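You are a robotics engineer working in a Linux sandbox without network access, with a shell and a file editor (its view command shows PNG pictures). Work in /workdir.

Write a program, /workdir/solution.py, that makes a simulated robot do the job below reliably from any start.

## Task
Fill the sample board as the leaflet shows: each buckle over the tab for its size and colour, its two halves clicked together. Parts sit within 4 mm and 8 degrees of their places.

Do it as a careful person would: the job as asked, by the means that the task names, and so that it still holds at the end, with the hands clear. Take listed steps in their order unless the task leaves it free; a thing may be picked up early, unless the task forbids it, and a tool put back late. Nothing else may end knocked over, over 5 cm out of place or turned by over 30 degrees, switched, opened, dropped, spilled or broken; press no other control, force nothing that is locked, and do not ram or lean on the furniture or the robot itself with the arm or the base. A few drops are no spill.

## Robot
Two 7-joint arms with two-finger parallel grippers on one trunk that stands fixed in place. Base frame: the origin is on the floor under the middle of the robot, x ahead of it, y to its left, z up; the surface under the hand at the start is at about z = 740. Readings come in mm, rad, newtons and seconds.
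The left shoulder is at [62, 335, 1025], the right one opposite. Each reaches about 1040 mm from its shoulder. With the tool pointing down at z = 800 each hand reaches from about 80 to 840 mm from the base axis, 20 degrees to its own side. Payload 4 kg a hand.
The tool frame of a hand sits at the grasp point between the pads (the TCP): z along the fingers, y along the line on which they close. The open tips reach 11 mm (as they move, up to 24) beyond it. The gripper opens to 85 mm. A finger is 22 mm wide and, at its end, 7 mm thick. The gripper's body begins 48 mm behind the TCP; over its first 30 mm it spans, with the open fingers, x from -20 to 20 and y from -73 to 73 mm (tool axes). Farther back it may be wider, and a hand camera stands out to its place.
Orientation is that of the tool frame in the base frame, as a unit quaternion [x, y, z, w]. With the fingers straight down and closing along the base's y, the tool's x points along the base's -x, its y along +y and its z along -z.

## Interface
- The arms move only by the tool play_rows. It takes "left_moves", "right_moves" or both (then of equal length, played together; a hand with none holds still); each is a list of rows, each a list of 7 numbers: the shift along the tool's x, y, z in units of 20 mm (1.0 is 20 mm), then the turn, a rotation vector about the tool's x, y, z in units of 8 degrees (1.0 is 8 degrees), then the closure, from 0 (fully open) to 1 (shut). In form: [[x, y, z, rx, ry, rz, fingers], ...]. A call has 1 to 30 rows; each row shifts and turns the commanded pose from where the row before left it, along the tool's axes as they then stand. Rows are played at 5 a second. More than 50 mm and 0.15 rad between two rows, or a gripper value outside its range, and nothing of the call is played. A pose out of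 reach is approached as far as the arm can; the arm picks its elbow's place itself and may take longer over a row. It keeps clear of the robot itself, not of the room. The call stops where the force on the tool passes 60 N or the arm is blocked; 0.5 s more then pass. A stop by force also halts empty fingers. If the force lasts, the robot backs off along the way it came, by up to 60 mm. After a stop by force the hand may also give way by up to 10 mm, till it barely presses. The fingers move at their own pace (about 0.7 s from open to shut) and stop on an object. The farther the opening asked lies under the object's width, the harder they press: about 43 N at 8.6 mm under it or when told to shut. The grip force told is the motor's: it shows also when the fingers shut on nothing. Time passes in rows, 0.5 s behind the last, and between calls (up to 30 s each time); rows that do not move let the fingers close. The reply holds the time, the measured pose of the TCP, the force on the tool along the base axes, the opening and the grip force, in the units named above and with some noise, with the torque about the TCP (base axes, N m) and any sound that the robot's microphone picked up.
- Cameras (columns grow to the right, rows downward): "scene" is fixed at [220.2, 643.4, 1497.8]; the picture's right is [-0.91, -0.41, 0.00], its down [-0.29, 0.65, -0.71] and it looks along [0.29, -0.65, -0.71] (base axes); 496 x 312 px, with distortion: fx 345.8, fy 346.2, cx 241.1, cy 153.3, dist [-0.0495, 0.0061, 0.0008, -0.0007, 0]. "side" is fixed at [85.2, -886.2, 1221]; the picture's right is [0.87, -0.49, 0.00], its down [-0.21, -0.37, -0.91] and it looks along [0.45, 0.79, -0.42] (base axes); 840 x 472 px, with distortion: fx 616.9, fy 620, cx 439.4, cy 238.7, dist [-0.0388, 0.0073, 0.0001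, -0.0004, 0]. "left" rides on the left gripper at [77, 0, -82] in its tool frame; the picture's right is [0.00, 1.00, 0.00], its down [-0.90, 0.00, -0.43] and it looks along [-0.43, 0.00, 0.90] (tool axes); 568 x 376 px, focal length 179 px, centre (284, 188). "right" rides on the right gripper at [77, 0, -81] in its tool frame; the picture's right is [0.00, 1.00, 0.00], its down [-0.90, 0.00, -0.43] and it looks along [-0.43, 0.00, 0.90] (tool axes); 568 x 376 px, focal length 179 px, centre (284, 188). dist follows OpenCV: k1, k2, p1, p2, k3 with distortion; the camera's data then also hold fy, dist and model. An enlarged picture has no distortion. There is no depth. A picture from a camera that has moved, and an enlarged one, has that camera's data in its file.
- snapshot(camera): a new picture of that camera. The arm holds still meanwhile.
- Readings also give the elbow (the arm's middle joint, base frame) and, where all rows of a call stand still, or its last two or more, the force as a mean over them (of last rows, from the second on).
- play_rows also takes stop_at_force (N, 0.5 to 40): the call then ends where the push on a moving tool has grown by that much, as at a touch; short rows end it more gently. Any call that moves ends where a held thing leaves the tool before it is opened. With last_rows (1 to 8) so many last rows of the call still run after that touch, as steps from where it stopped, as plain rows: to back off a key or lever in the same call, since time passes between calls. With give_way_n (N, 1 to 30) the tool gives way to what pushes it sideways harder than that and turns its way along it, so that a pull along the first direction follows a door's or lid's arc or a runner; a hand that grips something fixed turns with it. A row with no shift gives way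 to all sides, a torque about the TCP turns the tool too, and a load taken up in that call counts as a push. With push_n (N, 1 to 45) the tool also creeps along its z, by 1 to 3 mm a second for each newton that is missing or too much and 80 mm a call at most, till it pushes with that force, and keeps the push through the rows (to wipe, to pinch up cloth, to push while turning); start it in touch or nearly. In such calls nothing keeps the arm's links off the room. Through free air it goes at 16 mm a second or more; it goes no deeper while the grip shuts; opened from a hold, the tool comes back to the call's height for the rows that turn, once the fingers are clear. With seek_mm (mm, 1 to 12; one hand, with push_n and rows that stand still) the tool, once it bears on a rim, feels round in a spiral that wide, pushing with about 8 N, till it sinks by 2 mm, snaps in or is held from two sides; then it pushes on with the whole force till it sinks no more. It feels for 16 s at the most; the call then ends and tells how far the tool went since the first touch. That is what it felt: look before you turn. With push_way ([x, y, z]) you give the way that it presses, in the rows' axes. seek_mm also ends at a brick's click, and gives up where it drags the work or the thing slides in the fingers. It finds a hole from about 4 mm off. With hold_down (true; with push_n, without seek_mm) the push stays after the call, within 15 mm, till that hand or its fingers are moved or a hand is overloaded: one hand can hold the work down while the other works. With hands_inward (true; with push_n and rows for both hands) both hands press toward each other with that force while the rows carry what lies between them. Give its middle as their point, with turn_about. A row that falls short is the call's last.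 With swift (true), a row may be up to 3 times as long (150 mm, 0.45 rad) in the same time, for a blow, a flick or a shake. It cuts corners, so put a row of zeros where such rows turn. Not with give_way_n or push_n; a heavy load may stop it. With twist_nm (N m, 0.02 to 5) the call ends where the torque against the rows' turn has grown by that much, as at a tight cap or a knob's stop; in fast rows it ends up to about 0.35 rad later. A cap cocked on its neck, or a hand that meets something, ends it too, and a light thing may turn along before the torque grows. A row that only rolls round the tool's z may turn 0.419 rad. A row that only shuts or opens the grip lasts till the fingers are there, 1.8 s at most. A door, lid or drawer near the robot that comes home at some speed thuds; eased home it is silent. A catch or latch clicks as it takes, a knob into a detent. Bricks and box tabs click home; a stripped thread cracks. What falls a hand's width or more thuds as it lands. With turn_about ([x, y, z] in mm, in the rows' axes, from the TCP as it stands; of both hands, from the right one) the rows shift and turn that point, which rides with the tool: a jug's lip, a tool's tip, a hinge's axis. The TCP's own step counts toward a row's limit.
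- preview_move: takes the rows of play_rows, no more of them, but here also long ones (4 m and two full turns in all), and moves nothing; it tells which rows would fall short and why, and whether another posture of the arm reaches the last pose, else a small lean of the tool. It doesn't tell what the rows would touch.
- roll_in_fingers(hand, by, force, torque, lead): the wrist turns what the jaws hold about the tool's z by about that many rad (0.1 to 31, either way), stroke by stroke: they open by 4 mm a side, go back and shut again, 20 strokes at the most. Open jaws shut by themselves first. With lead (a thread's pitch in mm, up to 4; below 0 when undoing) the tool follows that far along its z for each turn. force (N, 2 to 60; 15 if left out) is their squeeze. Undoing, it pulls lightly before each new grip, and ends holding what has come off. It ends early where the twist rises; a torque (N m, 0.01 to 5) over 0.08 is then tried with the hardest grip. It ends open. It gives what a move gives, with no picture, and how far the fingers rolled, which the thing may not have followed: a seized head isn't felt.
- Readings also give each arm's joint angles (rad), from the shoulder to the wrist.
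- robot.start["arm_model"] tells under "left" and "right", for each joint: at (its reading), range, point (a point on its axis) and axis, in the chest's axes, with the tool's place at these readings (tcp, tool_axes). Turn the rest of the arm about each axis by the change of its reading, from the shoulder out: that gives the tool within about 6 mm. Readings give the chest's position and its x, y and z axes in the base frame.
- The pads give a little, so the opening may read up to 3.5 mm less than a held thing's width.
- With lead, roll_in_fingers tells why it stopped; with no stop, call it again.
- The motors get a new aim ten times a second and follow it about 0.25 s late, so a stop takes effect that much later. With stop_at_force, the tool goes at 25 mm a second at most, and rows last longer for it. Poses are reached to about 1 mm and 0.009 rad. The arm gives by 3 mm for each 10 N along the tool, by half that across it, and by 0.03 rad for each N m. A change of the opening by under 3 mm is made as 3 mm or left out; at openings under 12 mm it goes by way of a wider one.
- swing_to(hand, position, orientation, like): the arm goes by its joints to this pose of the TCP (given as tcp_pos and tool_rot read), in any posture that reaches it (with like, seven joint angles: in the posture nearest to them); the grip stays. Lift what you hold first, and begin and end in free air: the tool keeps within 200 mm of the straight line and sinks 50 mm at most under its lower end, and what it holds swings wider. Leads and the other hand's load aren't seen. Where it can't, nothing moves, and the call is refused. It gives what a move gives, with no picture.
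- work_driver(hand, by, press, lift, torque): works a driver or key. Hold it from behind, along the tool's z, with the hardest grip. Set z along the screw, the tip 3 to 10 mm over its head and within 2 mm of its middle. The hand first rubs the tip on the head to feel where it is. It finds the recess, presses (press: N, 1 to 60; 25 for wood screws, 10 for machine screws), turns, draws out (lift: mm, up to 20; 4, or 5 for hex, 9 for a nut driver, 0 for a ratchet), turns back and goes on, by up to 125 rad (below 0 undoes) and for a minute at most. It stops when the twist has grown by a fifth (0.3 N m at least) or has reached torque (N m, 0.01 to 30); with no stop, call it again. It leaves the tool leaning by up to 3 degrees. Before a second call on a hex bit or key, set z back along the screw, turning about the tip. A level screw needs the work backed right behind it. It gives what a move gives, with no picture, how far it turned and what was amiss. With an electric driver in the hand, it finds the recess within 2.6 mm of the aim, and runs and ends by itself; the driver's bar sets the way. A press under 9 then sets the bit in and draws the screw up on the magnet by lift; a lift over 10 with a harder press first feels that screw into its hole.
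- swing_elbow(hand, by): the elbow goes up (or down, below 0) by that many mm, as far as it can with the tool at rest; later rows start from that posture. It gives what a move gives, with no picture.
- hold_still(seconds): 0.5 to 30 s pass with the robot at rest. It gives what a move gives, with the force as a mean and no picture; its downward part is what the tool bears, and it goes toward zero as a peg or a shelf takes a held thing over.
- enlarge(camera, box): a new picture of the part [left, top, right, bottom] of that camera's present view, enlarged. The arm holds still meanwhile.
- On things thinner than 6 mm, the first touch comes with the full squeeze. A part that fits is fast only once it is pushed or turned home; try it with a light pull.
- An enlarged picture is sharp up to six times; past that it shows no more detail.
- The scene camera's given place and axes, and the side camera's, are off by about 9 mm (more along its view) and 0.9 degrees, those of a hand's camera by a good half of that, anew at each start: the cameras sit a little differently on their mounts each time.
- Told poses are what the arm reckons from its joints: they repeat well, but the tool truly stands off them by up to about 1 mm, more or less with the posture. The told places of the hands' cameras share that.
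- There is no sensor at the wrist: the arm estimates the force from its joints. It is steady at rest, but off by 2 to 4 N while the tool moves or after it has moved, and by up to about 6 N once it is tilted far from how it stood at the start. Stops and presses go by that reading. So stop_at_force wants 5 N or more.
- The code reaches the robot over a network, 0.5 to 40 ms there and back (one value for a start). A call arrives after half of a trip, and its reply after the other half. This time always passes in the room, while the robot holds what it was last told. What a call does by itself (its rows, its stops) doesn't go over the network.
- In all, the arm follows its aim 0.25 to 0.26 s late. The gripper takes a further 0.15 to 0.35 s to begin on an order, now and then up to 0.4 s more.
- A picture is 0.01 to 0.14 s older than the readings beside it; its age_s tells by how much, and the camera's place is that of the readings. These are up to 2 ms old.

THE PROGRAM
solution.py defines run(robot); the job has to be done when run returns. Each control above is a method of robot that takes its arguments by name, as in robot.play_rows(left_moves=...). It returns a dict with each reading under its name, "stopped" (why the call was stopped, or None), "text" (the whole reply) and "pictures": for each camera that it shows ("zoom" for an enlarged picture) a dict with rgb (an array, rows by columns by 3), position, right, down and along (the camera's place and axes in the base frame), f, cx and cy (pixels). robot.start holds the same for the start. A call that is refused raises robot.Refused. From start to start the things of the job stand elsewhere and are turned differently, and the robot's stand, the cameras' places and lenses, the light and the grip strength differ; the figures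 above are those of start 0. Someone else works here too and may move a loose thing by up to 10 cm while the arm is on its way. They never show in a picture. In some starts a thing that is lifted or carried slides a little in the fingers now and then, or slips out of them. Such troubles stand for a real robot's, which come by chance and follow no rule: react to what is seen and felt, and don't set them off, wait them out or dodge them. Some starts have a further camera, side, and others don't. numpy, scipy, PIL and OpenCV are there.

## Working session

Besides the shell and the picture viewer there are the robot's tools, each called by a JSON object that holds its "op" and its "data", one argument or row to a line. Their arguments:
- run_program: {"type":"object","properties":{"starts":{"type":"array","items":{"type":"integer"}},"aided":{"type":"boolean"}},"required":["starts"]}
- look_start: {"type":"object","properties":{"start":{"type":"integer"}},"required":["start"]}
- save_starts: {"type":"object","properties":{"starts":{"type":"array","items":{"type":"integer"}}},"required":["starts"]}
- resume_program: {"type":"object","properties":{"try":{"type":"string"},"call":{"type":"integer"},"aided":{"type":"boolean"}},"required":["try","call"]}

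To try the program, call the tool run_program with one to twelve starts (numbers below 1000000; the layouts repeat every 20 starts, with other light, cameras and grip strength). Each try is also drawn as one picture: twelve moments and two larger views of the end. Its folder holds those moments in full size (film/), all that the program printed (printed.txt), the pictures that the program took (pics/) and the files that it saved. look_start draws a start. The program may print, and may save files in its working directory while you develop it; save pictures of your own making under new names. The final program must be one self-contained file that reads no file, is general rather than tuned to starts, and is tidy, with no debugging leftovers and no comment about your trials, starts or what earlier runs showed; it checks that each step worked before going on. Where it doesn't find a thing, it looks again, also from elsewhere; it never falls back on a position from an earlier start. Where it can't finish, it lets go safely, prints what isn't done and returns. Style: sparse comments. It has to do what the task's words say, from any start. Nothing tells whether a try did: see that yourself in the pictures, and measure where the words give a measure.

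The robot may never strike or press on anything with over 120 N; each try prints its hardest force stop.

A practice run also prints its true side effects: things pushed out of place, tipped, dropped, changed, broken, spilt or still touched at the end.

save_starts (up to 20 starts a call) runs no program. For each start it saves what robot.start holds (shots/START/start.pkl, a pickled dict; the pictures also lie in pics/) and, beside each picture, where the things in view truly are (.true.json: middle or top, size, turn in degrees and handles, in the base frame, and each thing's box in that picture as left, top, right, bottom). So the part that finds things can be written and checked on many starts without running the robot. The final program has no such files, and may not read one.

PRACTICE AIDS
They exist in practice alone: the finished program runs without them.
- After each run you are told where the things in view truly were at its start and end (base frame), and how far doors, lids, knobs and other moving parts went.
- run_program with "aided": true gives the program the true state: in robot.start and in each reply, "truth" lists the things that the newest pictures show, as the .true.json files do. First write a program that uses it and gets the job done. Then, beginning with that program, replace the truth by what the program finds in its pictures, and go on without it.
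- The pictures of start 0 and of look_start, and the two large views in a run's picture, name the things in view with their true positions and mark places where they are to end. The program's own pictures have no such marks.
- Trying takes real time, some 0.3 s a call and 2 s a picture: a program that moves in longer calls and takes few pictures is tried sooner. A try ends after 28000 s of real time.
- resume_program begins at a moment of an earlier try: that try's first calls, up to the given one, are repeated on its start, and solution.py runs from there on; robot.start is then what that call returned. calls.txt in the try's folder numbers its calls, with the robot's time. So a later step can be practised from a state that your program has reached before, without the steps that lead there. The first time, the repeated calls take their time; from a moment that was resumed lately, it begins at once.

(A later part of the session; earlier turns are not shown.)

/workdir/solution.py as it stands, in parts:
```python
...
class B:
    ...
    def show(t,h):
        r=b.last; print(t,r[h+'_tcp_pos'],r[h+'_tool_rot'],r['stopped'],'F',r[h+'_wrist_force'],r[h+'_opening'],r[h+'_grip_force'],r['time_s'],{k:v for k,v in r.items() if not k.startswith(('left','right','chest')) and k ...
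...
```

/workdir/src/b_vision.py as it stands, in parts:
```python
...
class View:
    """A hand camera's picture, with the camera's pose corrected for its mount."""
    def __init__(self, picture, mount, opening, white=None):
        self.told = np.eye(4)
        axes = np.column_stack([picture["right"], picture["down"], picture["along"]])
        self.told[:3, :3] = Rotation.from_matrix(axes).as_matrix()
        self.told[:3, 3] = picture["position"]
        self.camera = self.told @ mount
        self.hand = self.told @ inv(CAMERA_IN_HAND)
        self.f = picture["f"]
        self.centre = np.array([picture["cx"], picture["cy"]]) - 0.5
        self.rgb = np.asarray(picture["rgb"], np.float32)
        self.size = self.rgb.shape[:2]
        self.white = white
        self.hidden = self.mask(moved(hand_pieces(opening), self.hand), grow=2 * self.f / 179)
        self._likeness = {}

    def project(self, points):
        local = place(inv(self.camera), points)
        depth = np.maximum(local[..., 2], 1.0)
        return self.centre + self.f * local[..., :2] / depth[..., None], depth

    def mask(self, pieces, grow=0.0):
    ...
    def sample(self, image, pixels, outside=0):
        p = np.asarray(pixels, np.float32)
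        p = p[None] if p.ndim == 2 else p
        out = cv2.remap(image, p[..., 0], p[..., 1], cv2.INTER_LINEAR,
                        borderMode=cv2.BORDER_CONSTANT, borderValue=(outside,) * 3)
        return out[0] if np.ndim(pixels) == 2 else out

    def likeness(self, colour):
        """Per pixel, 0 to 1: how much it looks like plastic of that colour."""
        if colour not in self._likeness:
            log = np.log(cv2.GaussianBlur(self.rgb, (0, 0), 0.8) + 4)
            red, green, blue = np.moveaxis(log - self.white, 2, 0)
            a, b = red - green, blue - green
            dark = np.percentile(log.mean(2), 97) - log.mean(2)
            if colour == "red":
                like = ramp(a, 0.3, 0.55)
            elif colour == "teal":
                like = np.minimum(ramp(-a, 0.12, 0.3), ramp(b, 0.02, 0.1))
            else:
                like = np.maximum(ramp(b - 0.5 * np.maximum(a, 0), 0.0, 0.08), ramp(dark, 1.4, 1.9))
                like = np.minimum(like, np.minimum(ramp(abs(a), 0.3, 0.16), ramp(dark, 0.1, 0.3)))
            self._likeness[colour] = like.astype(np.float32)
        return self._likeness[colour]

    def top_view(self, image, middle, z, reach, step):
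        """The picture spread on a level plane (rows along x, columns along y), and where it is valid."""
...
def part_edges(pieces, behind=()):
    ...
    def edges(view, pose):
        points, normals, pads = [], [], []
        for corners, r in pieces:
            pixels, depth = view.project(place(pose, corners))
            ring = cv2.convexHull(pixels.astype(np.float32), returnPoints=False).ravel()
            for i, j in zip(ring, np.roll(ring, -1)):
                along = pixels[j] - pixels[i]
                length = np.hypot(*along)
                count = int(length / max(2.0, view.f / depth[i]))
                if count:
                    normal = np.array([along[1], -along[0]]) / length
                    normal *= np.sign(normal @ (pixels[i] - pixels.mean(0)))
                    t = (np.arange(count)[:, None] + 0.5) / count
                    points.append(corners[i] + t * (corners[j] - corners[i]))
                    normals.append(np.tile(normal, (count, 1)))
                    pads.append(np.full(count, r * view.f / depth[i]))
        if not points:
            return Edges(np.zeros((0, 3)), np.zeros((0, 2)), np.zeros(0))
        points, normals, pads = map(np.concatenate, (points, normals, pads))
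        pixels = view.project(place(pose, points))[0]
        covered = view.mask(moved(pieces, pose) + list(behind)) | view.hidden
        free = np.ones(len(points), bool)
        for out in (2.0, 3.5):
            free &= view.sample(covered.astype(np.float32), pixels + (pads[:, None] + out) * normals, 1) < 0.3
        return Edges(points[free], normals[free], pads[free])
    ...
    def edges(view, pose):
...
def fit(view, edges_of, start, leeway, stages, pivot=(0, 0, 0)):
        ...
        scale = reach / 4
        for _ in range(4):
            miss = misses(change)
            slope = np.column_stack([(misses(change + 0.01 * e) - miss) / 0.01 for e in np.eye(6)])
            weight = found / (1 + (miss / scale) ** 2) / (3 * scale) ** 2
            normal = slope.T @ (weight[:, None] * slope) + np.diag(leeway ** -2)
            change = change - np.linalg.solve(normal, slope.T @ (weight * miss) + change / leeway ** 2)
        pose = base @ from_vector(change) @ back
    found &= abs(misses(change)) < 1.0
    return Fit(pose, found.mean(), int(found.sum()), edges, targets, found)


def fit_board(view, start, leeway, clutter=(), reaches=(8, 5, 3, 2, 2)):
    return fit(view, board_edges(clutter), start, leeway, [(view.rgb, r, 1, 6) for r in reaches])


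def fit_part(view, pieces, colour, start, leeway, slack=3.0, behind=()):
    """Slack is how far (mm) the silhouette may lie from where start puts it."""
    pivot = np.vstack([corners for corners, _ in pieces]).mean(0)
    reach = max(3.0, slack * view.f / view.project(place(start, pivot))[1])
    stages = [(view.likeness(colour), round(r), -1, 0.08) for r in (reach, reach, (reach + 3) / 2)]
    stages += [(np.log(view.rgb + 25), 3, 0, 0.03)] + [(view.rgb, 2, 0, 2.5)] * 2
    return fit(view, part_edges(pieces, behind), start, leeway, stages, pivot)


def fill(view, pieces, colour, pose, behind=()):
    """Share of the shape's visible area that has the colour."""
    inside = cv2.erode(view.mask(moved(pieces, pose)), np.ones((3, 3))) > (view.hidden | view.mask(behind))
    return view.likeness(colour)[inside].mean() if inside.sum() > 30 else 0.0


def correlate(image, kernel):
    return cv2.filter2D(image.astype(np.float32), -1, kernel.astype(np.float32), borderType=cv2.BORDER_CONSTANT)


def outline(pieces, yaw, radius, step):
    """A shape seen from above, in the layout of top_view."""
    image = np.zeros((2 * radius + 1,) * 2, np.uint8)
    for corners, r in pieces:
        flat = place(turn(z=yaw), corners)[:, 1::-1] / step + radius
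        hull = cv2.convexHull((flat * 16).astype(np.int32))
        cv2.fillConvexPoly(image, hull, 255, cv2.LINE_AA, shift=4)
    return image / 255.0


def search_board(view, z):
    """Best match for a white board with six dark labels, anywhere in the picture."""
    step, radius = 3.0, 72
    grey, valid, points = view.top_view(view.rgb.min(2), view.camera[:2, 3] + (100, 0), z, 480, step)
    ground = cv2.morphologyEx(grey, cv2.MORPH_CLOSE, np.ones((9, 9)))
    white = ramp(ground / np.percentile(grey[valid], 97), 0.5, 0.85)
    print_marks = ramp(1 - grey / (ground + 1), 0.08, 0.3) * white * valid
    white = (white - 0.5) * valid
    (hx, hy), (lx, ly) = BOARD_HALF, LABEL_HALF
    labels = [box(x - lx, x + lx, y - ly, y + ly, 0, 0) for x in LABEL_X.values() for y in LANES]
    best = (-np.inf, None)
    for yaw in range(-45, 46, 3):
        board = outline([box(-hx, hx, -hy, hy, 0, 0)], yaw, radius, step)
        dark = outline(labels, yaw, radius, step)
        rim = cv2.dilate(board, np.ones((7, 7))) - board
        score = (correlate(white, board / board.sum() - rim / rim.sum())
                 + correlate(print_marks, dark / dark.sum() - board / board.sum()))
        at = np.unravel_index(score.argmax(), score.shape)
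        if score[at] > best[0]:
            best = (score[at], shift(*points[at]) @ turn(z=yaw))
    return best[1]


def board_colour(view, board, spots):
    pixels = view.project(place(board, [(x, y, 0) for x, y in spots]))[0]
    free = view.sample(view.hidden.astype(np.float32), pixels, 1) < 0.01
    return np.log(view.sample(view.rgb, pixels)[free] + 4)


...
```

```bash
cd /workdir; cat > src/a_geometry.py <<'E'
"""Fill the buckle sample board in the leaflet's order, guided by the two hand cameras.

Lengths are in mm and angles in degrees; poses are 4 x 4 matrices in the base frame.
A hand's pose is its tool frame turned upright: z points to the wrist, x away from the camera.
"""
from collections import namedtuple

import cv2
import numpy as np
from scipy.optimize import least_squares
from scipy.spatial.transform import Rotation

inv = np.linalg.inv


# Geometry

def shift(x=0.0, y=0.0, z=0.0):
    pose = np.eye(4)
    pose[:3, 3] = x, y, z
    return pose


def turn(x=0.0, y=0.0, z=0.0):
    pose = np.eye(4)
    pose[:3, :3] = Rotation.from_rotvec([x, y, z], degrees=True).as_matrix()
    return pose


def from_vector(v):
    return shift(*v[:3]) @ turn(*v[3:])


def to_vector(pose):
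    return np.r_[pose[:3, 3], Rotation.from_matrix(pose[:3, :3]).as_rotvec(degrees=True)]


def place(pose, points):
    return np.asarray(points, float) @ pose[:3, :3].T + pose[:3, 3]


def heading(pose):
    return np.degrees(np.arctan2(pose[1, 0], pose[0, 0]))


def tilt(pose):
    return np.degrees(np.arccos(np.clip(pose[2, 2], -1, 1)))


def raised(pose, by):
    return shift(z=by) @ pose


def level(pose, z):
    return shift(*pose[:2, 3], z) @ turn(z=heading(pose))


def near(pose, other, distance, angle):
    apart = to_vector(inv(pose) @ other)
    return np.linalg.norm(apart[:3]) < distance and np.linalg.norm(apart[3:]) < angle


def ramp(value, low, high):
    return np.clip((value - low) / (high - low), 0, 1)


# Shapes are lists of convex pieces: (corners, rounding radius).

def box(x0, x1, y0, y1, z0, z1, r=0.0):
    y0, y1 = sorted((y0, y1))
    return np.array([(x, y, z) for x in (x0 + r, x1 - r) for y in (y0 + r, y1 - r)
                     for z in (z0 + r, z1 - r)]), r


def loft(*sections):
    """Convex piece through rectangular sections (x, y0, y1, z0, z1)."""
    return np.array([(x, y, z) for x, y0, y1, z0, z1 in sections
                     for y in (y0, y1) for z in (z0, z1)], float), 0.0


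def moved(pieces, pose):
    return [(place(pose, corners), r) for corners, r in pieces]


def corners_of(pieces):
    return np.vstack([corners for corners, _ in pieces])


def body_pieces(half, height, length, waist):
    """The origin is under the middle of the mouth; x runs to the slot."""
    w = half - 6
    a, b, c, d = waist
    wall = length - 13
    return [loft((0, -half, half, 0, height), (a, -half, half, 0, height), (b, -w, w, 0, height)),
            box(b, c, -w, w, 0, height),
            loft((c, -w, w, 0, height), (d, -half, half, 0, height), (wall, -half, half, 0, height)),
            box(wall - 1, length - 4, half - 3, half, 0, height, 0.6),
            box(wall - 1, length - 4, 3 - half, -half, 0, height, 0.6),
            box(length - 5, length, -half, half, 0, height, 1.5)]


def clip_pieces(half, height, prong, barb, taper, inset):
    """The origin is under the middle of the shoulder; x runs along the prongs."""
    lo, hi = inset, height - inset
    pieces = [box(-29, -24, -half, half, 0, height, 1.5),
              box(-7, 0, -half, half, 0, height, 0.6),
              box(-17.3, -13.6, 3 - half, half - 3, lo, hi, 0.6),
              loft((-1, -2.2, 2.2, 3, height - 3), (prong - 7.5, -2.2, 2.2, 3, height - 3),
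                   (prong - 5, -1, 1, 4.4, height - 4.4))]

    def section(x, outer, inner):
        return x, half - outer, half - inner, lo, hi

    side = [box(-25, -6, half - 3.4, half, 0, height, 0.6),
            loft(section(-1, 4.2, 6.1), section(barb, 4.2, 7.8)),
            loft(section(barb, 3, 7.8), section(barb + 6, 3, 8.5),
                 section(prong - taper, 3, 8.5), section(prong, 6, 8.5))]
    return pieces + side + moved(side, MIRROR)


MIRROR = np.diag([1.0, -1, 1, 1])
Shape = namedtuple("Shape", "pieces width height back front grip_x")
SHAPES = {
    ("wide", "body"): Shape(body_pieces(23, 15, 52, (10, 16, 27, 34)), 46, 15, 0, 52, 41),
    ("narrow", "body"): Shape(body_pieces(16.5, 12, 45, (8, 13, 22, 28)), 33, 12, 0, 45, 34),
    ("wide", "clip"): Shape(clip_pieces(23, 15, 34, 12, 8.6, 2.9), 46, 15, -29, 34, -14),
    ("narrow", "clip"): Shape(clip_pieces(16.5, 12, 27, 10, 7, 2.5), 33, 12, -29, 27, -14),
}
SIZES = ("wide", "narrow")
COLOURS = ("teal", "red", "black")

# Sample board: the origin is the middle of its top; x runs from the narrow row to the wide row.
BOARD_HALF = (145, 130)
LANES = (-83, 0, 83)
LABEL_X = {"wide": 11.9, "narrow": -116.7}
LABEL_HALF = (5.85, 32.1)
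MOUTH_X = {"wide": 55, "narrow": -75}
TAB_HEIGHT = 12
TABLE_Z, BOARD_THICKNESS, TRAY_THICKNESS = 740, 10, 8

TOOL_IN_HAND = turn(y=180)
CAMERA_IN_HAND = TOOL_IN_HAND @ shift(76.8, 0, -81.4) @ turn(y=-25.5) @ turn(z=90)
OPEN = 85.0


def tip_reach(opening):
    """How far the fingertips stand beyond the TCP."""
    return np.interp(opening, (0, 33, 46, 60, 72, 81, 85), (24, 23.2, 22, 20, 17, 13.5, 11.3))


def hand_pieces(opening):
    """The gripper, as far as its own camera sees it."""
    half, tip = opening / 2, -tip_reach(opening)

    def link(x, *joints):
        return corners_of([box(-x, x, y, y, z, z) for y, z in joints]), 5.5

    knuckle = (half + 8, tip + 44)
    finger = [box(-11, 11, half, half + 7.5, tip, tip + 38),
              link(3, (half + 9, tip + 16), knuckle),
              link(9, knuckle, (half + 25.5, tip + 50), (half / 3 + 48, 84)),
              link(14.5, knuckle, (13, 76))]
    return [box(-20, 20, -45, 45, 54, 75)] + finger + moved(finger, MIRROR)


E
python - <<'E'
s=open('/workdir/src/b_vision.py').read()
a=s.index('def outline'); b=s.index('def search_board')
s=s[:a]+'''def outline(pieces, radius, step):
    """A shape seen from above, in the layout of top_view."""
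    image = np.zeros((2 * radius + 1,) * 2, np.uint8)
    for corners, _ in pieces:
        hull = cv2.convexHull(((corners[:, 1::-1] / step + radius) * 16).astype(np.int32))
        cv2.fillConvexPoly(image, hull, 1, shift=4)
    return image.astype(np.float32)


'''+s[b:]
s=s.replace("outline([box(-hx, hx, -hy, hy, 0, 0)], yaw, radius, step)","outline(moved([box(-hx, hx, -hy, hy, 0, 0)], turn(z=yaw)), radius, step)")
s=s.replace("outline(labels, yaw, radius, step)","outline(moved(labels, turn(z=yaw)), radius, step)")
a=s.index('def board_colour')
s=s[:a]+'''def calibrate(views, fits):
    """The camera's error of mount and the board's pose that explain all views at once."""
    start = level(fits[0].pose, TABLE_Z + BOARD_THICKNESS)

    def unpack(v):
        return from_vector(v[:6]), start @ shift(*v[6:9]) @ turn(z=v[9])

    def misses(v):
        mount, board = unpack(v)
        result = [v[:6] / (5, 5, 5, 1, 1, 1), v[8:9] / 2]
        for view, seen in zip(views, fits):
            local = place(inv(view.told @ mount) @ board, seen.edges.points)
            miss = view.centre + view.f * local[:, :2] / local[:, 2:] - seen.targets
            result.append((miss * seen.edges.normals).sum(1)[seen.found] / 3)
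        return np.concatenate(result)

    solved = least_squares(misses, np.zeros(10))
    return *unpack(solved.x), 3 * solved.fun[7:].std()


def board_white(views, board):
    """The board's colour as a logarithm, from pixels that are not clipped."""
    spots = place(board, [(x, y, 0) for x in (-135, -85, -10, 40, 70) for y in (-122, -42, 42, 122)])
    samples = np.vstack([view.colours(spots) for view in views])
    brightest = samples.max(1)
    samples = samples[brightest <= max(240, np.percentile(brightest, 10))]
    logs = np.log(samples + 4)
    return np.median(logs - logs.mean(1, keepdims=True), 0)


def label_colours(view, board, size):
    """The colours of a row's labels, lane by lane."""
    def redness(lane):
        spots = [(LABEL_X[size] + x, lane + y, 0) for x in (-4, 0, 4) for y in range(-30, 31, 3)]
        red, green, _ = view.colours(place(board, spots)).sum(0) + 1
        return red / green

    ranked = dict(zip(sorted(LANES, key=redness), ("teal", "black", "red")))
    return [ranked[lane] for lane in LANES]


def search_parts(view, colour, middle, z, reach):
    """For each patch of that colour near middle: every shape's best overlap and its pose on the level z."""
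    step, radius, margin, mid = 1.25, 38, 56, 7
    like, valid, points = view.top_view(view.likeness(colour), middle, z + mid, reach + margin * step, step)
    like = like * valid
    blurred = cv2.GaussianBlur(like, (0, 0), 12 / step)
    peaks = (blurred == cv2.dilate(blurred, np.ones((31, 31)))) & (blurred > 0.2)
    peaks = np.argwhere(peaks[margin:-margin, margin:-margin]) + margin
    patches = []
    for i, j in sorted(peaks, key=lambda at: np.linalg.norm(points[tuple(at)][:2] - middle[:2]))[:10]:
        patch = like[i - margin:i + margin + 1, j - margin:j + margin + 1]
        ray = points[i, j] - view.camera[:3, 3]
        shear = np.eye(4)
        shear[:2, 2] = -ray[:2] / ray[2]
        best = {}
        for yaw in range(-180, 180, 10):
            for name, shape in SHAPES.items():
                lying = turn(z=yaw) @ shift(-(shape.back + shape.front) / 2, 0, -mid)
                inside = outline(moved(shape.pieces, shear @ lying), radius, step)
                common, around = (cv2.matchTemplate(patch, kernel, cv2.TM_CCORR)
                                  for kernel in (inside, cv2.dilate(inside, np.ones((15, 15)))))
                overlap = common / (inside.sum() + around - common)
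                if overlap.max() > best.get(name, (-1,))[0]:
                    di, dj = np.array(np.unravel_index(overlap.argmax(), overlap.shape)) + radius - margin
                    best[name] = (overlap.max(), shift(*points[i + di, j + dj]) @ lying)
        patches.append(best)
    return patches


def likely_poses(patches, name):
    """Where a shape may lie, best first."""
    rated = [(2 * patch[name][0] - max(score for score, _ in patch.values()), patch[name][1]) for patch in patches]
    return [pose for score, pose in sorted(rated, key=lambda item: -item[0]) if score > 0.3]


'''
s=s.replace('''    def likeness(self, colour):''','''    def colours(self, points):
        pixels = self.project(points)[0]
        return self.sample(self.rgb, pixels)[self.sample(self.hidden.astype(np.float32), pixels, 1) < 0.01]

    def likeness(self, colour):''')
s=s.replace("grow=2 * self.f / 179","grow=1.5 * self.f / 179")
s=s.replace("pivot = np.vstack([corners for corners, _ in pieces]).mean(0)","pivot = corners_of(pieces).mean(0)")
s=s.replace("    found &= abs(misses(change)) < 1.0\n","    found &= abs(misses(change)) < max(1.0, 0.4 * view.f / view.project(pose[:3, 3])[1])\n")
s=s.replace("pads.append(np.full(count, r * view.f / depth[i]))","pads.append(np.full(count, (r - 0.1) * view.f / depth[i]))")
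a=s.index('def fill'); b=s.index('def correlate')
s=s[:a]+'''def colour_of(view, pieces, pose):
    inside = view.mask(moved(pieces, pose)) > view.hidden
    red, green, _ = np.log(view.rgb[inside].sum(0) + 1) - view.white
    return "red" if red - green > 0.3 else "teal" if red - green < -0.2 else "black"


'''+s[b:]
open('/workdir/src/b_vision.py','w').write(s)
E
cat > src/c_arm.py <<'E'
# Arms

class Setback(Exception):
    """A step did not work out."""


ROW_UNITS = np.array([-20, 20, -20, -8, 8, -8])
SHOULDER, WRIST_IN_HAND, WRIST_REACH = (62, 335, 1025), (0, 0, 310), 698
EASY_POSTURE = (-0.2, 0.5, -0.8, 1.4, 0.4, 1.35, 2.5)


class Arm:
    def __init__(self, robot, side):
        self.robot, self.side = robot, side
        self.outward = 1 if side == "left" else -1
        self.shoulder = np.multiply(SHOULDER, (1, self.outward, 1))
        self.rest = shift(380, 450 * self.outward, 1030)
        self.reply = robot.start
        self.asked = OPEN
        self.yaw = 0.0
        self.sounds = []
        self.mount = np.eye(4)
        self.white = np.zeros(3)

    def read(self, name):
        return self.reply[f"{self.side}_{name}"]

    @property
    def pose(self):
        tool = shift(*self.read("tcp_pos"))
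        tool[:3, :3] = Rotation.from_quat(self.read("tool_rot")).as_matrix()
        return tool @ TOOL_IN_HAND

    def reaches(self, pose):
        return np.linalg.norm(place(pose, WRIST_IN_HAND) - self.shoulder) < WRIST_REACH

    def within_reach(self, pose):
        """The pose, drawn level toward the shoulder as far as needed."""
        while not self.reaches(pose):
            way = (self.shoulder - place(pose, WRIST_IN_HAND))[:2]
            pose = shift(*5 * way / np.linalg.norm(way)) @ pose
        return pose

    def play(self, rows, **options):
        """Plays rows of shifts and turns in the hand's axes; tells why they were stopped, if they were."""
        rows = [[*map(float, row / ROW_UNITS), float(1 - self.asked / OPEN)] for row in rows]
        for first in range(0, len(rows), 30):
            self.reply = self.robot.play_rows(**{f"{self.side}_moves": rows[first:first + 30]}, **options)
            if self.reply.get("heard"):
                self.sounds.append(str(self.reply["heard"]))
            self.yaw += (heading(self.pose) - self.yaw + 180) % 360 - 180
            if self.reply["stopped"]:
                return self.reply["stopped"]
        return None

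    def rows_to(self, goal, step):
        """A straight way that turns round the side that the wrist allows, and two rows to come to rest."""
        yaw = self.yaw + (heading(goal) - self.yaw + 180) % 360 - 180
        if abs(yaw - self.yaw) > 15:
            yaw = self.outward * ((self.outward * yaw + 35) % 360 - 35)
        start, end = (np.r_[pose[:3, 3], angle, to_vector(turn(z=-angle) @ pose)[3:]]
                      for pose, angle in ((self.pose, self.yaw), (goal, yaw)))
        way = end - start
        count = int(max(np.linalg.norm(way[:3]) / step, (abs(way[3]) + np.linalg.norm(way[4:])) / 6)) + 1
        poses = [shift(*v[:3]) @ turn(z=v[3]) @ turn(*v[4:]) for v in np.linspace(start, end, count + 1)]
        return [to_vector(inv(a) @ b) for a, b in zip(poses, poses[1:])] + [np.zeros(6)] * 2

    def move(self, goal, step=35, opening=None):
        if opening is not None:
            self.asked = min(opening, OPEN)
        for _ in range(3):
            stopped = self.play(self.rows_to(goal, step))
            if stopped:
                raise Setback(stopped)
            if near(goal, self.pose, 3, 2):
                return
        raise Setback(f"the {self.side} arm fell short")

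    def align(self, goal):
        for _ in range(4):
            if near(goal, self.pose, 0.35, 0.3):
                return
            self.move(goal, 10)

    def feel(self, goal, step=2.0):
        """Goes toward the goal until something is touched; tells whether it was."""
        return self.play(self.rows_to(goal, step), stop_at_force=7) is not None

    def grip(self, opening):
        self.asked = min(opening, OPEN)
        self.play([np.zeros(6)] * 4)

    def holds(self, width):
        return self.asked < width - 5 and abs(self.read("opening") - width) < 4

    def swing(self, goal):
        """Goes by the joints to the posture in which the wrist has room to turn."""
        tool = goal @ TOOL_IN_HAND
        self.reply = self.robot.swing_to(hand=self.side, position=tool[:3, 3].tolist(), like=list(EASY_POSTURE),
                                         orientation=Rotation.from_matrix(tool[:3, :3]).as_quat().tolist())
        self.yaw = heading(self.pose)

    def look(self, around=None):
        """A picture; enlarged to the given points, if any."""
        if around is None:
            picture = self.robot.snapshot(camera=self.side)["pictures"][self.side]
        else:
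            whole = self.robot.start["pictures"][self.side]
            size = np.array(np.shape(whole["rgb"])[1::-1])
            local = place(inv(self.pose @ CAMERA_IN_HAND @ self.mount), around)
            pixels = (whole["cx"], whole["cy"]) + whole["f"] * local[:, :2] / np.maximum(local[:, 2:], 1)
            low, high = np.clip(pixels.min(0), 0, size), np.clip(pixels.max(0), 0, size)
            extent = size * np.clip(((high - low) / size).max(), 0.25, 1)
            corner = np.clip((low + high - extent) / 2, 0, size - extent)
            window = [int(round(v)) for v in (*corner, *(corner + extent))]
            picture = self.robot.enlarge(camera=self.side, box=window)["pictures"]["zoom"]
        return View(picture, self.mount, self.read("opening"), self.white)


E
cat > src/d_task.py <<'E'
# The job

HOVER = 42
CARRY = 28
LEANS = (0, 4, 8, 12, 16, 20, 24, -8, -16)


class Part:
    def __init__(self, size, colour, kind, lane):
        self.size, self.colour, self.kind = size, colour, kind
        self.shape = SHAPES[size, kind]
        self.seat = shift(MOUTH_X[size], lane)
        self.pose = None
        self.lost = True
        self.done = False

    def __str__(self):
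        return f"{self.size} {self.colour} {self.kind}"

    def pieces(self):
        return moved(self.shape.pieces, self.pose)

    def bounds(self, margin):
        s = self.shape
        half = s.width / 2 + margin
        return place(self.pose, box(s.back - margin, s.front + margin, -half, half, 0, s.height)[0])

    def side_grip(self, arm, lean):
        """The hand's pose in the part's axes, with the fingertips just clear of the ground."""
        clear = 2.5 + 11 * abs(np.sin(np.radians(lean)))
        return shift(self.shape.grip_x, 0, clear) @ turn(y=-lean) @ shift(z=tip_reach(self.shape.width))


class Job:
    def __init__(self, robot):
        self.robot = robot
        self.arms = [Arm(robot, "left"), Arm(robot, "right")]
        self.board = self.bench = None
        self.parts = []

    # Getting to know the bench

    def use(self, arm):
        for other in self.arms:
            if other is not arm and not near(other.rest, other.pose, 20, 20):
                other.move(other.rest)

    def find_board(self, arm):
        for x, y in ((450, 60), (380, -80), (540, 150), (400, 200)):
            arm.move(arm.within_reach(shift(x, y * arm.outward, 1010)))
            view = arm.look()
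            seen = fit_board(view, search_board(view, TABLE_Z + BOARD_THICKNESS), (10, 10, 6, 1.5, 1.5, 3))
            if seen.support > 0.6 and seen.count > 120:
                return level(seen.pose, seen.pose[2, 3])
        raise Setback("the sample board was not found")

    def calibrate(self, arm):
        """Looks at the board from several sides to learn how the camera sits on the hand."""
        self.use(arm)
        for _ in range(3):
            board = self.find_board(arm) if self.board is None else self.board
            views, fits = [], []
            for yaw, roll, pitch in ((0, 0, 12), (0, 0, -18), (45, -22, 0), (90, 0, 0), (160, 0, 8), (60, 18, 0)):
                hand = turn(z=yaw * arm.outward) @ turn(roll * arm.outward, pitch)
                aim = place(hand @ CAMERA_IN_HAND, (0, -45, 235))
                hand = shift(*board[:2, 3] - aim[:2], board[2, 3] + max(-aim[2], 130)) @ hand
                arm.move(arm.within_reach(hand))
                view = arm.look()
                seen = fit_board(view, board, (10, 10, 6, 1.5, 1.5, 3), reaches=(12, 8, 5, 3, 2, 2))
                if seen.support < 0.7:
                    seen = fit_board(view, search_board(view, board[2, 3]), (10, 10, 6, 1.5, 1.5, 3))
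                if seen.support > 0.7 and seen.count > 120:
                    views.append(view)
                    fits.append(seen)
            self.board = None
            if len(views) >= 4:
                mount, board, scatter = calibrate(views, fits)
                if scatter < 0.8:
                    arm.mount, self.board = mount, board
                    for view in views:
                        view.camera = view.told @ mount
                    arm.white = board_white(views, board)
                    return views[0]
        raise Setback(f"the {arm.side} camera could not be calibrated")

    def prepare(self):
        for arm in self.arms:
            if abs(arm.read("joint angles")[6] - EASY_POSTURE[6]) > 2:
                arm.swing(arm.rest)
        for arm in reversed(self.arms):
            view = self.calibrate(arm)
        self.bench = self.board
        for size in SIZES:
            lanes = list(zip(label_colours(view, self.board, size), LANES))
            self.parts += [Part(size, colour, kind, lane) for kind in ("body", "clip") for colour, lane in lanes]

    def grounds(self):
        """Heights of the trays, the board and the table."""
        return self.bench[2, 3] + np.array([TRAY_THICKNESS - BOARD_THICKNESS, 0, -BOARD_THICKNESS])

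    def on_bench(self, pose):
        """The leaflet, with its pictures of buckles, stands behind this area."""
        x, y = (inv(self.bench) @ pose)[:2, 3]
        return -260 < x < 165 and abs(y) < 520

    def survey(self, spot, reach):
        """Looks down on a spot and notes the lost parts that lie around it."""
        arm = min(self.arms, key=lambda arm: np.linalg.norm(arm.shoulder - spot))
        self.use(arm)
        arm.move(arm.within_reach(shift(spot[0] + 25, spot[1], spot[2] + 165)), opening=OPEN)
        view = arm.look(spot + box(-reach, reach, -reach, reach, 0, 0)[0])
        for colour in COLOURS:
            lost = [part for part in self.parts if part.lost and part.colour == colour]
            patches = search_parts(view, colour, spot, self.grounds()[0], reach) if lost else []
            for part in lost:
                for guess in filter(self.on_bench, likely_poses(patches, (part.size, part.kind))[:2]):
                    if self.recognise(view, part, guess):
                        break

    def search(self, part):
        trays = [(-20, y) for y in ((280, -280) if part.kind == "body" else (-280, 280))]
        others = [(0, 0)] + [(x, y) for y in (150, -150, 380, -380) for x in (-110, 60)]
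        spots = [place(self.bench, (x, y, 0)) for x, y in trays + others]
        if part.pose is not None:
            spots.insert(0, np.r_[part.pose[:2, 3], self.bench[2, 3]])
        for spot in spots:
            self.survey(spot, 150)
            if not part.lost:
                return
        raise Setback(f"the {part} was not found")

    # Measuring

    def recognise(self, view, part, guess, others=()):
        """Fits the part near the guess; if it is there, its pose is noted."""
        pieces, behind = part.shape.pieces, [piece for other in others for piece in other.pieces()]
        grounds = self.grounds()
        ground = grounds[abs(grounds - guess[2, 3]).argmin()]
        seen = fit_part(view, pieces, part.colour, level(guess, ground), (6, 6, 0.7, 0.3, 0.3, 8), 4, behind)
        if seen.support < 0.8:
            free = fit_part(view, pieces, part.colour, guess, (6, 6, 8, 12, 12, 8), 6, behind)
            seen = free if free.support > seen.support + 0.1 else seen
        if seen.support < 0.6 or colour_of(view, pieces, seen.pose) != part.colour:
            return False
        part.pose, part.lost = seen.pose, False
        return True

    def see_board(self, arm, held=None):
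        """The board's pose as this hand sees it from where it is."""
        view = arm.look()
        clutter = [piece for part in self.parts if part is held or part.done for piece in part.pieces()]
        seen = fit_board(view, self.board, (5, 5, 1, 0.4, 0.4, 2), clutter)
        if seen.support < 0.6:
            seen = fit_board(view, search_board(view, self.board[2, 3]), (10, 10, 1, 0.4, 0.4, 4))
        if seen.support < 0.6 or seen.count < 50:
            self.note_board(self.find_board(arm))
            return None
        self.note_board(seen.pose)
        return seen.pose

    def note_board(self, pose):
        board = level(pose, self.board[2, 3])
        for part in self.parts:
            if part.done:
                part.pose = board @ inv(self.board) @ part.pose
        self.board = board

    def see_held(self, arm, part, held):
        """The part's pose in the hand, or None."""
        part.pose = arm.pose @ held
        view = arm.look(part.bounds(12))
        seen = fit_part(view, part.shape.pieces, part.colour, view.hand @ held, (5, 2, 2, 1, 4, 1.5), 4)
        return inv(view.hand) @ seen.pose if seen.support > 0.6 else None

    # Handling

    def plan(self, part, grip, goals):
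        """An arm and a grip that reach the part where it lies and at its goals."""
        arms = sorted(self.arms, key=lambda arm: np.linalg.norm(arm.shoulder - part.pose[:3, 3]))
        for lean in LEANS:
            for arm in arms:
                hands = [pose @ grip(arm, lean) for pose in (part.pose, *goals)]
                if all(arm.reaches(hand) and arm.reaches(raised(hand, HOVER)) for hand in hands):
                    return arm, grip(arm, lean)
        raise Setback(f"the {part} is out of reach")

    def approach(self, part, grip, goals, opening, others=()):
        """Brings a hand over the part and has a close look at it."""
        for _ in range(6):
            if part.lost:
                self.search(part)
            arm, hand = self.plan(part, grip, goals)
            self.use(arm)
            expected = part.pose
            arm.move(raised(expected @ hand, HOVER), opening=opening)
            view = arm.look(np.vstack([each.bounds(15) for each in (part, *others)]))
            part.lost = not self.recognise(view, part, expected, others)
            if not part.lost and near(expected, part.pose, 10, 10):
                return arm, hand, view
        raise Setback(f"the {part} could not be made out")

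    def reach_down(self, arm, goal, height):
        """Lowers the open fingers around a thing of that height."""
        arm.align(raised(goal, height + 4))
        if arm.feel(goal, 3):
            if arm.pose[2, 3] - goal[2, 3] > 3:
                raise Setback("a finger met something on its way down")
            arm.move(raised(arm.pose, 2.5))

    def take(self, arm, part, grip):
        self.reach_down(arm, part.pose @ grip, part.shape.height)
        arm.grip(part.shape.width - 10)
        if not arm.holds(part.shape.width):
            raise Setback(f"the {part} was not gripped")

    def let_go(self, arm, width):
        arm.grip(width + 14)
        arm.move(raised(arm.pose, HOVER), 12)

    def bring(self, part, spot, height):
        """Carries the part to a spot on the board and sets it down over something of that height."""
        width = part.shape.width
        arm, grip, _ = self.approach(part, part.side_grip, [self.board @ spot], width + 18)
        self.take(arm, part, grip)
        held = inv(grip)
        arm.move(raised(arm.pose, CARRY), 10)
        for nudge in (0, 0, 1.5, -1.5):
            arm.move(raised(self.board @ spot @ inv(held), CARRY), 25)
            part.pose = arm.pose @ held
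            board = self.see_board(arm, part)
            held = self.see_held(arm, part, held)
            goal = board @ spot @ shift(nudge) @ inv(held)
            arm.align(raised(goal, height + 3))
            arm.feel(raised(goal, -1.5))
            part.pose = arm.pose @ held
            if arm.pose[2, 3] - goal[2, 3] < 2.5:
                break
            arm.move(raised(arm.pose, 10), 5)
        self.let_go(arm, width)
        return arm

    def seat_body(self, body):
        arm = self.bring(body, body.seat, TAB_HEIGHT)
        seat = self.board @ body.seat
        body.lost = not self.recognise(arm.look(body.bounds(15)), body, seat)
        if body.lost or not near(seat, body.pose, 3.5, 6):
            raise Setback(f"the {body} does not sit over its tab")

    def slide_in(self, clip, body):
        width, prong = clip.shape.width, clip.shape.front
        arm, grip, view = self.approach(clip, clip.side_grip, [body.pose], width + 14, [body])
        self.recognise(view, body, body.pose, [clip])
        self.take(arm, clip, grip)
        z = arm.pose[2, 3] + 0.3
        for gap in (prong - 10, -1):
            view = arm.look(np.vstack([clip.bounds(8), body.bounds(8)]))
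            if not (self.recognise(view, clip, clip.pose, [body]) and self.recognise(view, body, body.pose, [clip])):
                raise Setback(f"the {clip} and its body could not be made out")
            mouth, held = level(body.pose, 0), inv(level(clip.pose, 0)) @ arm.pose
            held[2, 3] = z
            arm.align(mouth @ shift((inv(mouth) @ clip.pose)[0, 3]) @ held)
            arm.feel(mouth @ shift(-gap) @ held)
            clip.pose = raised(arm.pose @ inv(held), clip.pose[2, 3])
        self.let_go(arm, width)

    def pinch(self, clip, body):
        length = body.shape.front - clip.shape.back

        def end_grip(arm, lean):
            clear = 5.5 + 11 * abs(np.sin(np.radians(lean)))
            return (shift(body.shape.front - length / 2, 0, clear) @ turn(z=90 * arm.outward)
                    @ turn(y=-lean) @ shift(z=tip_reach(length)))

        arm, grip, view = self.approach(body, end_grip, [], OPEN, [clip])
        self.recognise(view, clip, clip.pose, [body])
        gap = -(inv(body.pose) @ clip.pose)[0, 3]
        self.reach_down(arm, body.pose @ shift(-gap / 2) @ grip, body.shape.height - 6)
        arm.sounds.clear()
        for squeeze in (6, 12):
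            arm.grip(length - squeeze)
            if any("snap" in sound for sound in arm.sounds):
                break
        self.let_go(arm, OPEN)
        view = arm.look(np.vstack([clip.bounds(12), body.bounds(12)]))
        self.recognise(view, body, body.pose, [clip])
        self.recognise(view, clip, clip.pose, [body])

    def join(self, clip, body):
        self.bring(clip, clip.seat @ shift(-clip.shape.front - 7), 3)
        self.slide_in(clip, body)
        self.pinch(clip, body)

    def work(self):
        self.prepare()
        for index, part in enumerate(self.parts):
            if part.kind == "body":
                self.seat_body(part)
            else:
                self.join(part, self.parts[index - 3])
            part.done = True
        self.use(None)


def run(robot):
    Job(robot).work()
E
cat > dev/wrap.py <<'E'


# ---- development wrapper
import pickle as _pk, time as _time, traceback as _tb, zlib as _z
np.set_printoptions(precision=2,suppress=True,linewidth=200)
_LOG=[]; _S={'n':0,'t':0,'truth':{}}
def _v(p): return None if p is None else ' '.join('%.1f'%x for x in to_vector(p))
_view_init=View.__init__
def _vi(self,picture,mount,opening,white=None):
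    _view_init(self,picture,mount,opening,white); _S['n']+=1; self.n=_S['n']
    pic={k:v for k,v in picture.items() if k!='rgb'}; pic['png']=cv2.imencode('.png',np.asarray(picture['rgb']))[1]
    _LOG.append(dict(kind='view',n=self.n,pic=pic,mount=mount.copy(),opening=opening,white=white,truth=_S.get('last')))
View.__init__=_vi
def _logged(name,show):
    f=globals()[name]
    def g(view,*a,**k):
        r=f(view,*a,**k); _LOG.append(dict(kind=name,n=view.n,a=a,k=k,r=tuple(r) if name.startswith('fit') and 0 else (r.pose,r.support,r.count) if name.startswith('fit') else r)); print('    #%d'%view.n,name,show(a,r)); return r
    globals()[name]=g
_logged('fit_board',lambda a,r:'%s | d %s | s %.2f n %d'%(_v(r.pose),_v(inv(a[0])@r.pose),r.support,r.count))
_logged('fit_part',lambda a,r:'%s %s | d %s | s %.2f n %d'%(a[1],_v(r.pose),_v(inv(a[2])@r.pose),r.support,r.count))
_logged('search_parts',lambda a,r:a[0]+' '+' ; '.join('%s %.2f (%d %d)'%(max(p,key=lambda k:p[k][0]),max(v[0] for v in p.values()),*max(p.values(),key=lambda v:v[0])[1][:2,3]) for p in r))
_cal=calibrate
def calibrate(v,f):
    r=_cal(v,f); print('  CAL mount',_v(r[0]),'board',_v(r[1]),'scatter %.2f'%r[2],len(v)); return r
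def _trace(cls,name,show):
    f=getattr(cls,name)
    def g(self,*a,**k):
        if show is None: print('>>',name,*[str(x) for x in a if isinstance(x,Part)],'t=%.0f'%_S['t'],'call',_S.get('calls'))
        r=f(self,*a,**k)
        if show: print('   ',self.side[0],name,show(self,a,r))
        return r
    setattr(cls,name,g)
for _n in 'calibrate survey search bring slide_in pinch recover inspect topple'.split():
    if hasattr(Job,_n): _trace(Job,_n,None)
_trace(Arm,'feel',lambda s,a,r:'%s off %s F %s'%(r,_v(inv(a[0])@s.pose),s.read('wrist_force')))
_trace(Arm,'align',lambda s,a,r:'off %s'%_v(inv(a[0])@s.pose))
_trace(Arm,'grip',lambda s,a,r:'%.0f -> %s N %s z %.1f F %s'%(a[0],s.read('opening'),s.read('grip_force'),s.pose[2,3],s.read('wrist_force')))
_trace(Arm,'swing',lambda s,a,r:'%s %s'%(_v(s.pose),s.read('joint angles')))
_look=Arm.look
def _lk(self,*a,**k):
    v=_look(self,*a,**k); _LOG[-1].update(side=self.side,tcp=self.pose); return v
Arm.look=_lk
class _R:
    def __init__(s,r): s.r=r; s.start=r.start; s.Refused=r.Refused
    def __getattr__(s,n):
        def g(**k):
            _S['calls']=_S.get('calls',0)+1
            r=getattr(s.r,n)(**k); _S['t']=r.get('time_s',_S['t'])
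            if r.get('truth') is not None and r.get('pictures'): _S['last']=r['truth']
            if r.get('heard'): print('    HEARD',r['heard'])
            if r.get('stopped') and 'as was asked' not in r['stopped']: print('    STOPPED',r['stopped'])
            if 'out of reach' in r.get('text',''): print('    REACH',r['text'][:200].replace('\n',' '))
            return r
        return g
_run=run
def run(robot):
    t=_time.time()
    try: _run(_R(robot))
    except Exception: print(_tb.format_exc())
    print('END sim %.0f real %.0f pictures %d calls %s'%(_S['t'],_time.time()-t,_S['n'],_S.get('calls')))
    _pk.dump(_LOG,open('log.pkl','wb'))
E
python - <<'E'
s=open('/workdir/dev/wrap.py').read()
s=s.replace("_LOG=[];","_OUT=open('trace.txt','w'); _print=print\ndef print(*a):\n    _print(*a,file=_OUT,flush=True)\n    t=' '.join(map(str,a))\n    if not t.startswith((' ','>>')): _print(t[-600:])\n_LOG=[];")
open('/workdir/dev/wrap.py','w').write(s)
E
cat > dev/mk.sh <<'E'
#!/bin/bash
cd /workdir; cat src/*.py > solution.py; if [ "$1" != final ]; then cat dev/wrap.py $2 >> solution.py; fi; python -c "import ast;ast.parse(open('solution.py').read())"
E
chmod +x dev/mk.sh; dev/mk.sh; python -c "
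import pickle;st=pickle.load(open('shots/0/start.pkl','rb'))
for h in('left','right'): print([ (j['range']) for j in (st['arm_model'][h]['joints'] if 'joints' in st['arm_model'][h] else st['arm_model'][h])])"
```

```text
Traceback (most recent call last):
  File "<string>", line 3, in <module>
    for h in('left','right'): print([ (j['range']) for j in (st['arm_model'][h]['joints'] if 'joints' in st['arm_model'][h] else st['arm_model'][h])])
                                       ~^^^^^^^^^
TypeError: string indices must be integers, not 'str'
```

{"op": "run_program", "data": {
  "starts": [0],
  "aided": true
}}

```text
start 0: the program ran to its end; ended at 372 s after 226 calls; force stops 0; side effects: buckle wide black clip is still touched; picture: runs/009_start0/film.png
truly, at the start (base frame, mm): wide black buckle body middle [497.0, 214.0, 755.0], turned -94.0 degrees; wide red buckle body middle [405.0, 302.0, 755.0], turned -94.0 degrees; wide teal buckle body middle [394.0, 138.0, 755.0], turned -94.0 degrees; narrow black buckle body middle [396.0, 220.0, 754.0], turned -94.0 degrees; narrow red buckle body middle [488.0, 132.0, 754.0], turned -94.0 degrees; narrow teal buckle body middle [499.0, 296.0, 754.0], turned -94.0 degrees; wide black buckle clip middle [395.0, -442.0, 755.0], turned -94.0 degrees; wide red buckle clip middle [508.0, -285.0, 755.0], turned -94.0 degrees; wide teal buckle clip middle [502.0, -367.0, 755.0], turned -94.0 degrees; narrow black buckle clip middle [493.0, -448.0, 754.0], turned -94.0 degrees; narrow red buckle clip middle [397.0, -360.0, 754.0], turned -94.0 degrees; narrow teal buckle clip middle [403.0, -278.0, 754.0], turned -94.0 degrees; buckle sample board middle [465.0, -80.0, 751.0], turned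 -90.0 degrees; buckle body board middle [445.0, 217.0, 744.0], turned -94.0 degrees; buckle clip board middle [452.0, -363.0, 744.0], turned -94.0 degrees
truly, at the end (base frame, mm): wide black buckle body middle [546.0, 3.0, 758.0], turned -90.0 degrees; wide red buckle body middle [548.0, -80.0, 758.0], turned -90.0 degrees; wide teal buckle body middle [547.0, -162.0, 757.0], turned -90.0 degrees; narrow black buckle body middle [396.0, 220.0, 754.0], turned -94.0 degrees; narrow red buckle body middle [488.0, 132.0, 754.0], turned -94.0 degrees; narrow teal buckle body middle [499.0, 296.0, 754.0], turned -94.0 degrees; wide black buckle clip middle [500.0, 3.0, 758.0], turned -90.0 degrees; wide red buckle clip middle [524.0, -80.0, 758.0], turned -90.0 degrees; wide teal buckle clip middle [524.0, -162.0, 757.0], turned -90.0 degrees; narrow black buckle clip middle [493.0, -448.0, 754.0], turned -94.0 degrees; narrow red buckle clip middle [397.0, -360.0, 754.0], turned -94.0 degrees; narrow teal buckle clip middle [403.0, -278.0, 754.0], turned -94.0 degrees; buckle sample board middle [465.0, -80.0, 751.0], turned -90.0 degrees; buckle body board middle [445.0, 217.0, 744.0], turned -94.0 degrees; buckle clip board middle [452.0, -363.0, 744.0], turned -94.0 degrees; leaflet middle [877.0, -160.0, 873.0], turned -86.0 degrees
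try: _run(_R(robot))
         ~~~~^^^^^^^^^^^
  File "solution.py", line 906, in run
    Job(robot).work()
    ~~~~~~~~~~~~~~~^^
  File "solution.py", line 900, in work
    self.join(part, self.parts[index - 3])
    ~~~~~~~~~^^^^^^^^^^^^^^^^^^^^^^^^^^^^^
  File "solution.py", line 891, in join
    self.slide_in(clip, body)
    ~~~~~~~~~~~~~^^^^^^^^^^^^
  File "solution.py", line 940, in g
    r=f(self,*a,**k)
  File "solution.py", line 859, in slide_in
    raise Setback(f"the {clip} and its body could not be made out")
<run_path>.Setback: the wide black clip and its body could not be made out

END sim 371 real 246 pictures 51 calls 226
```

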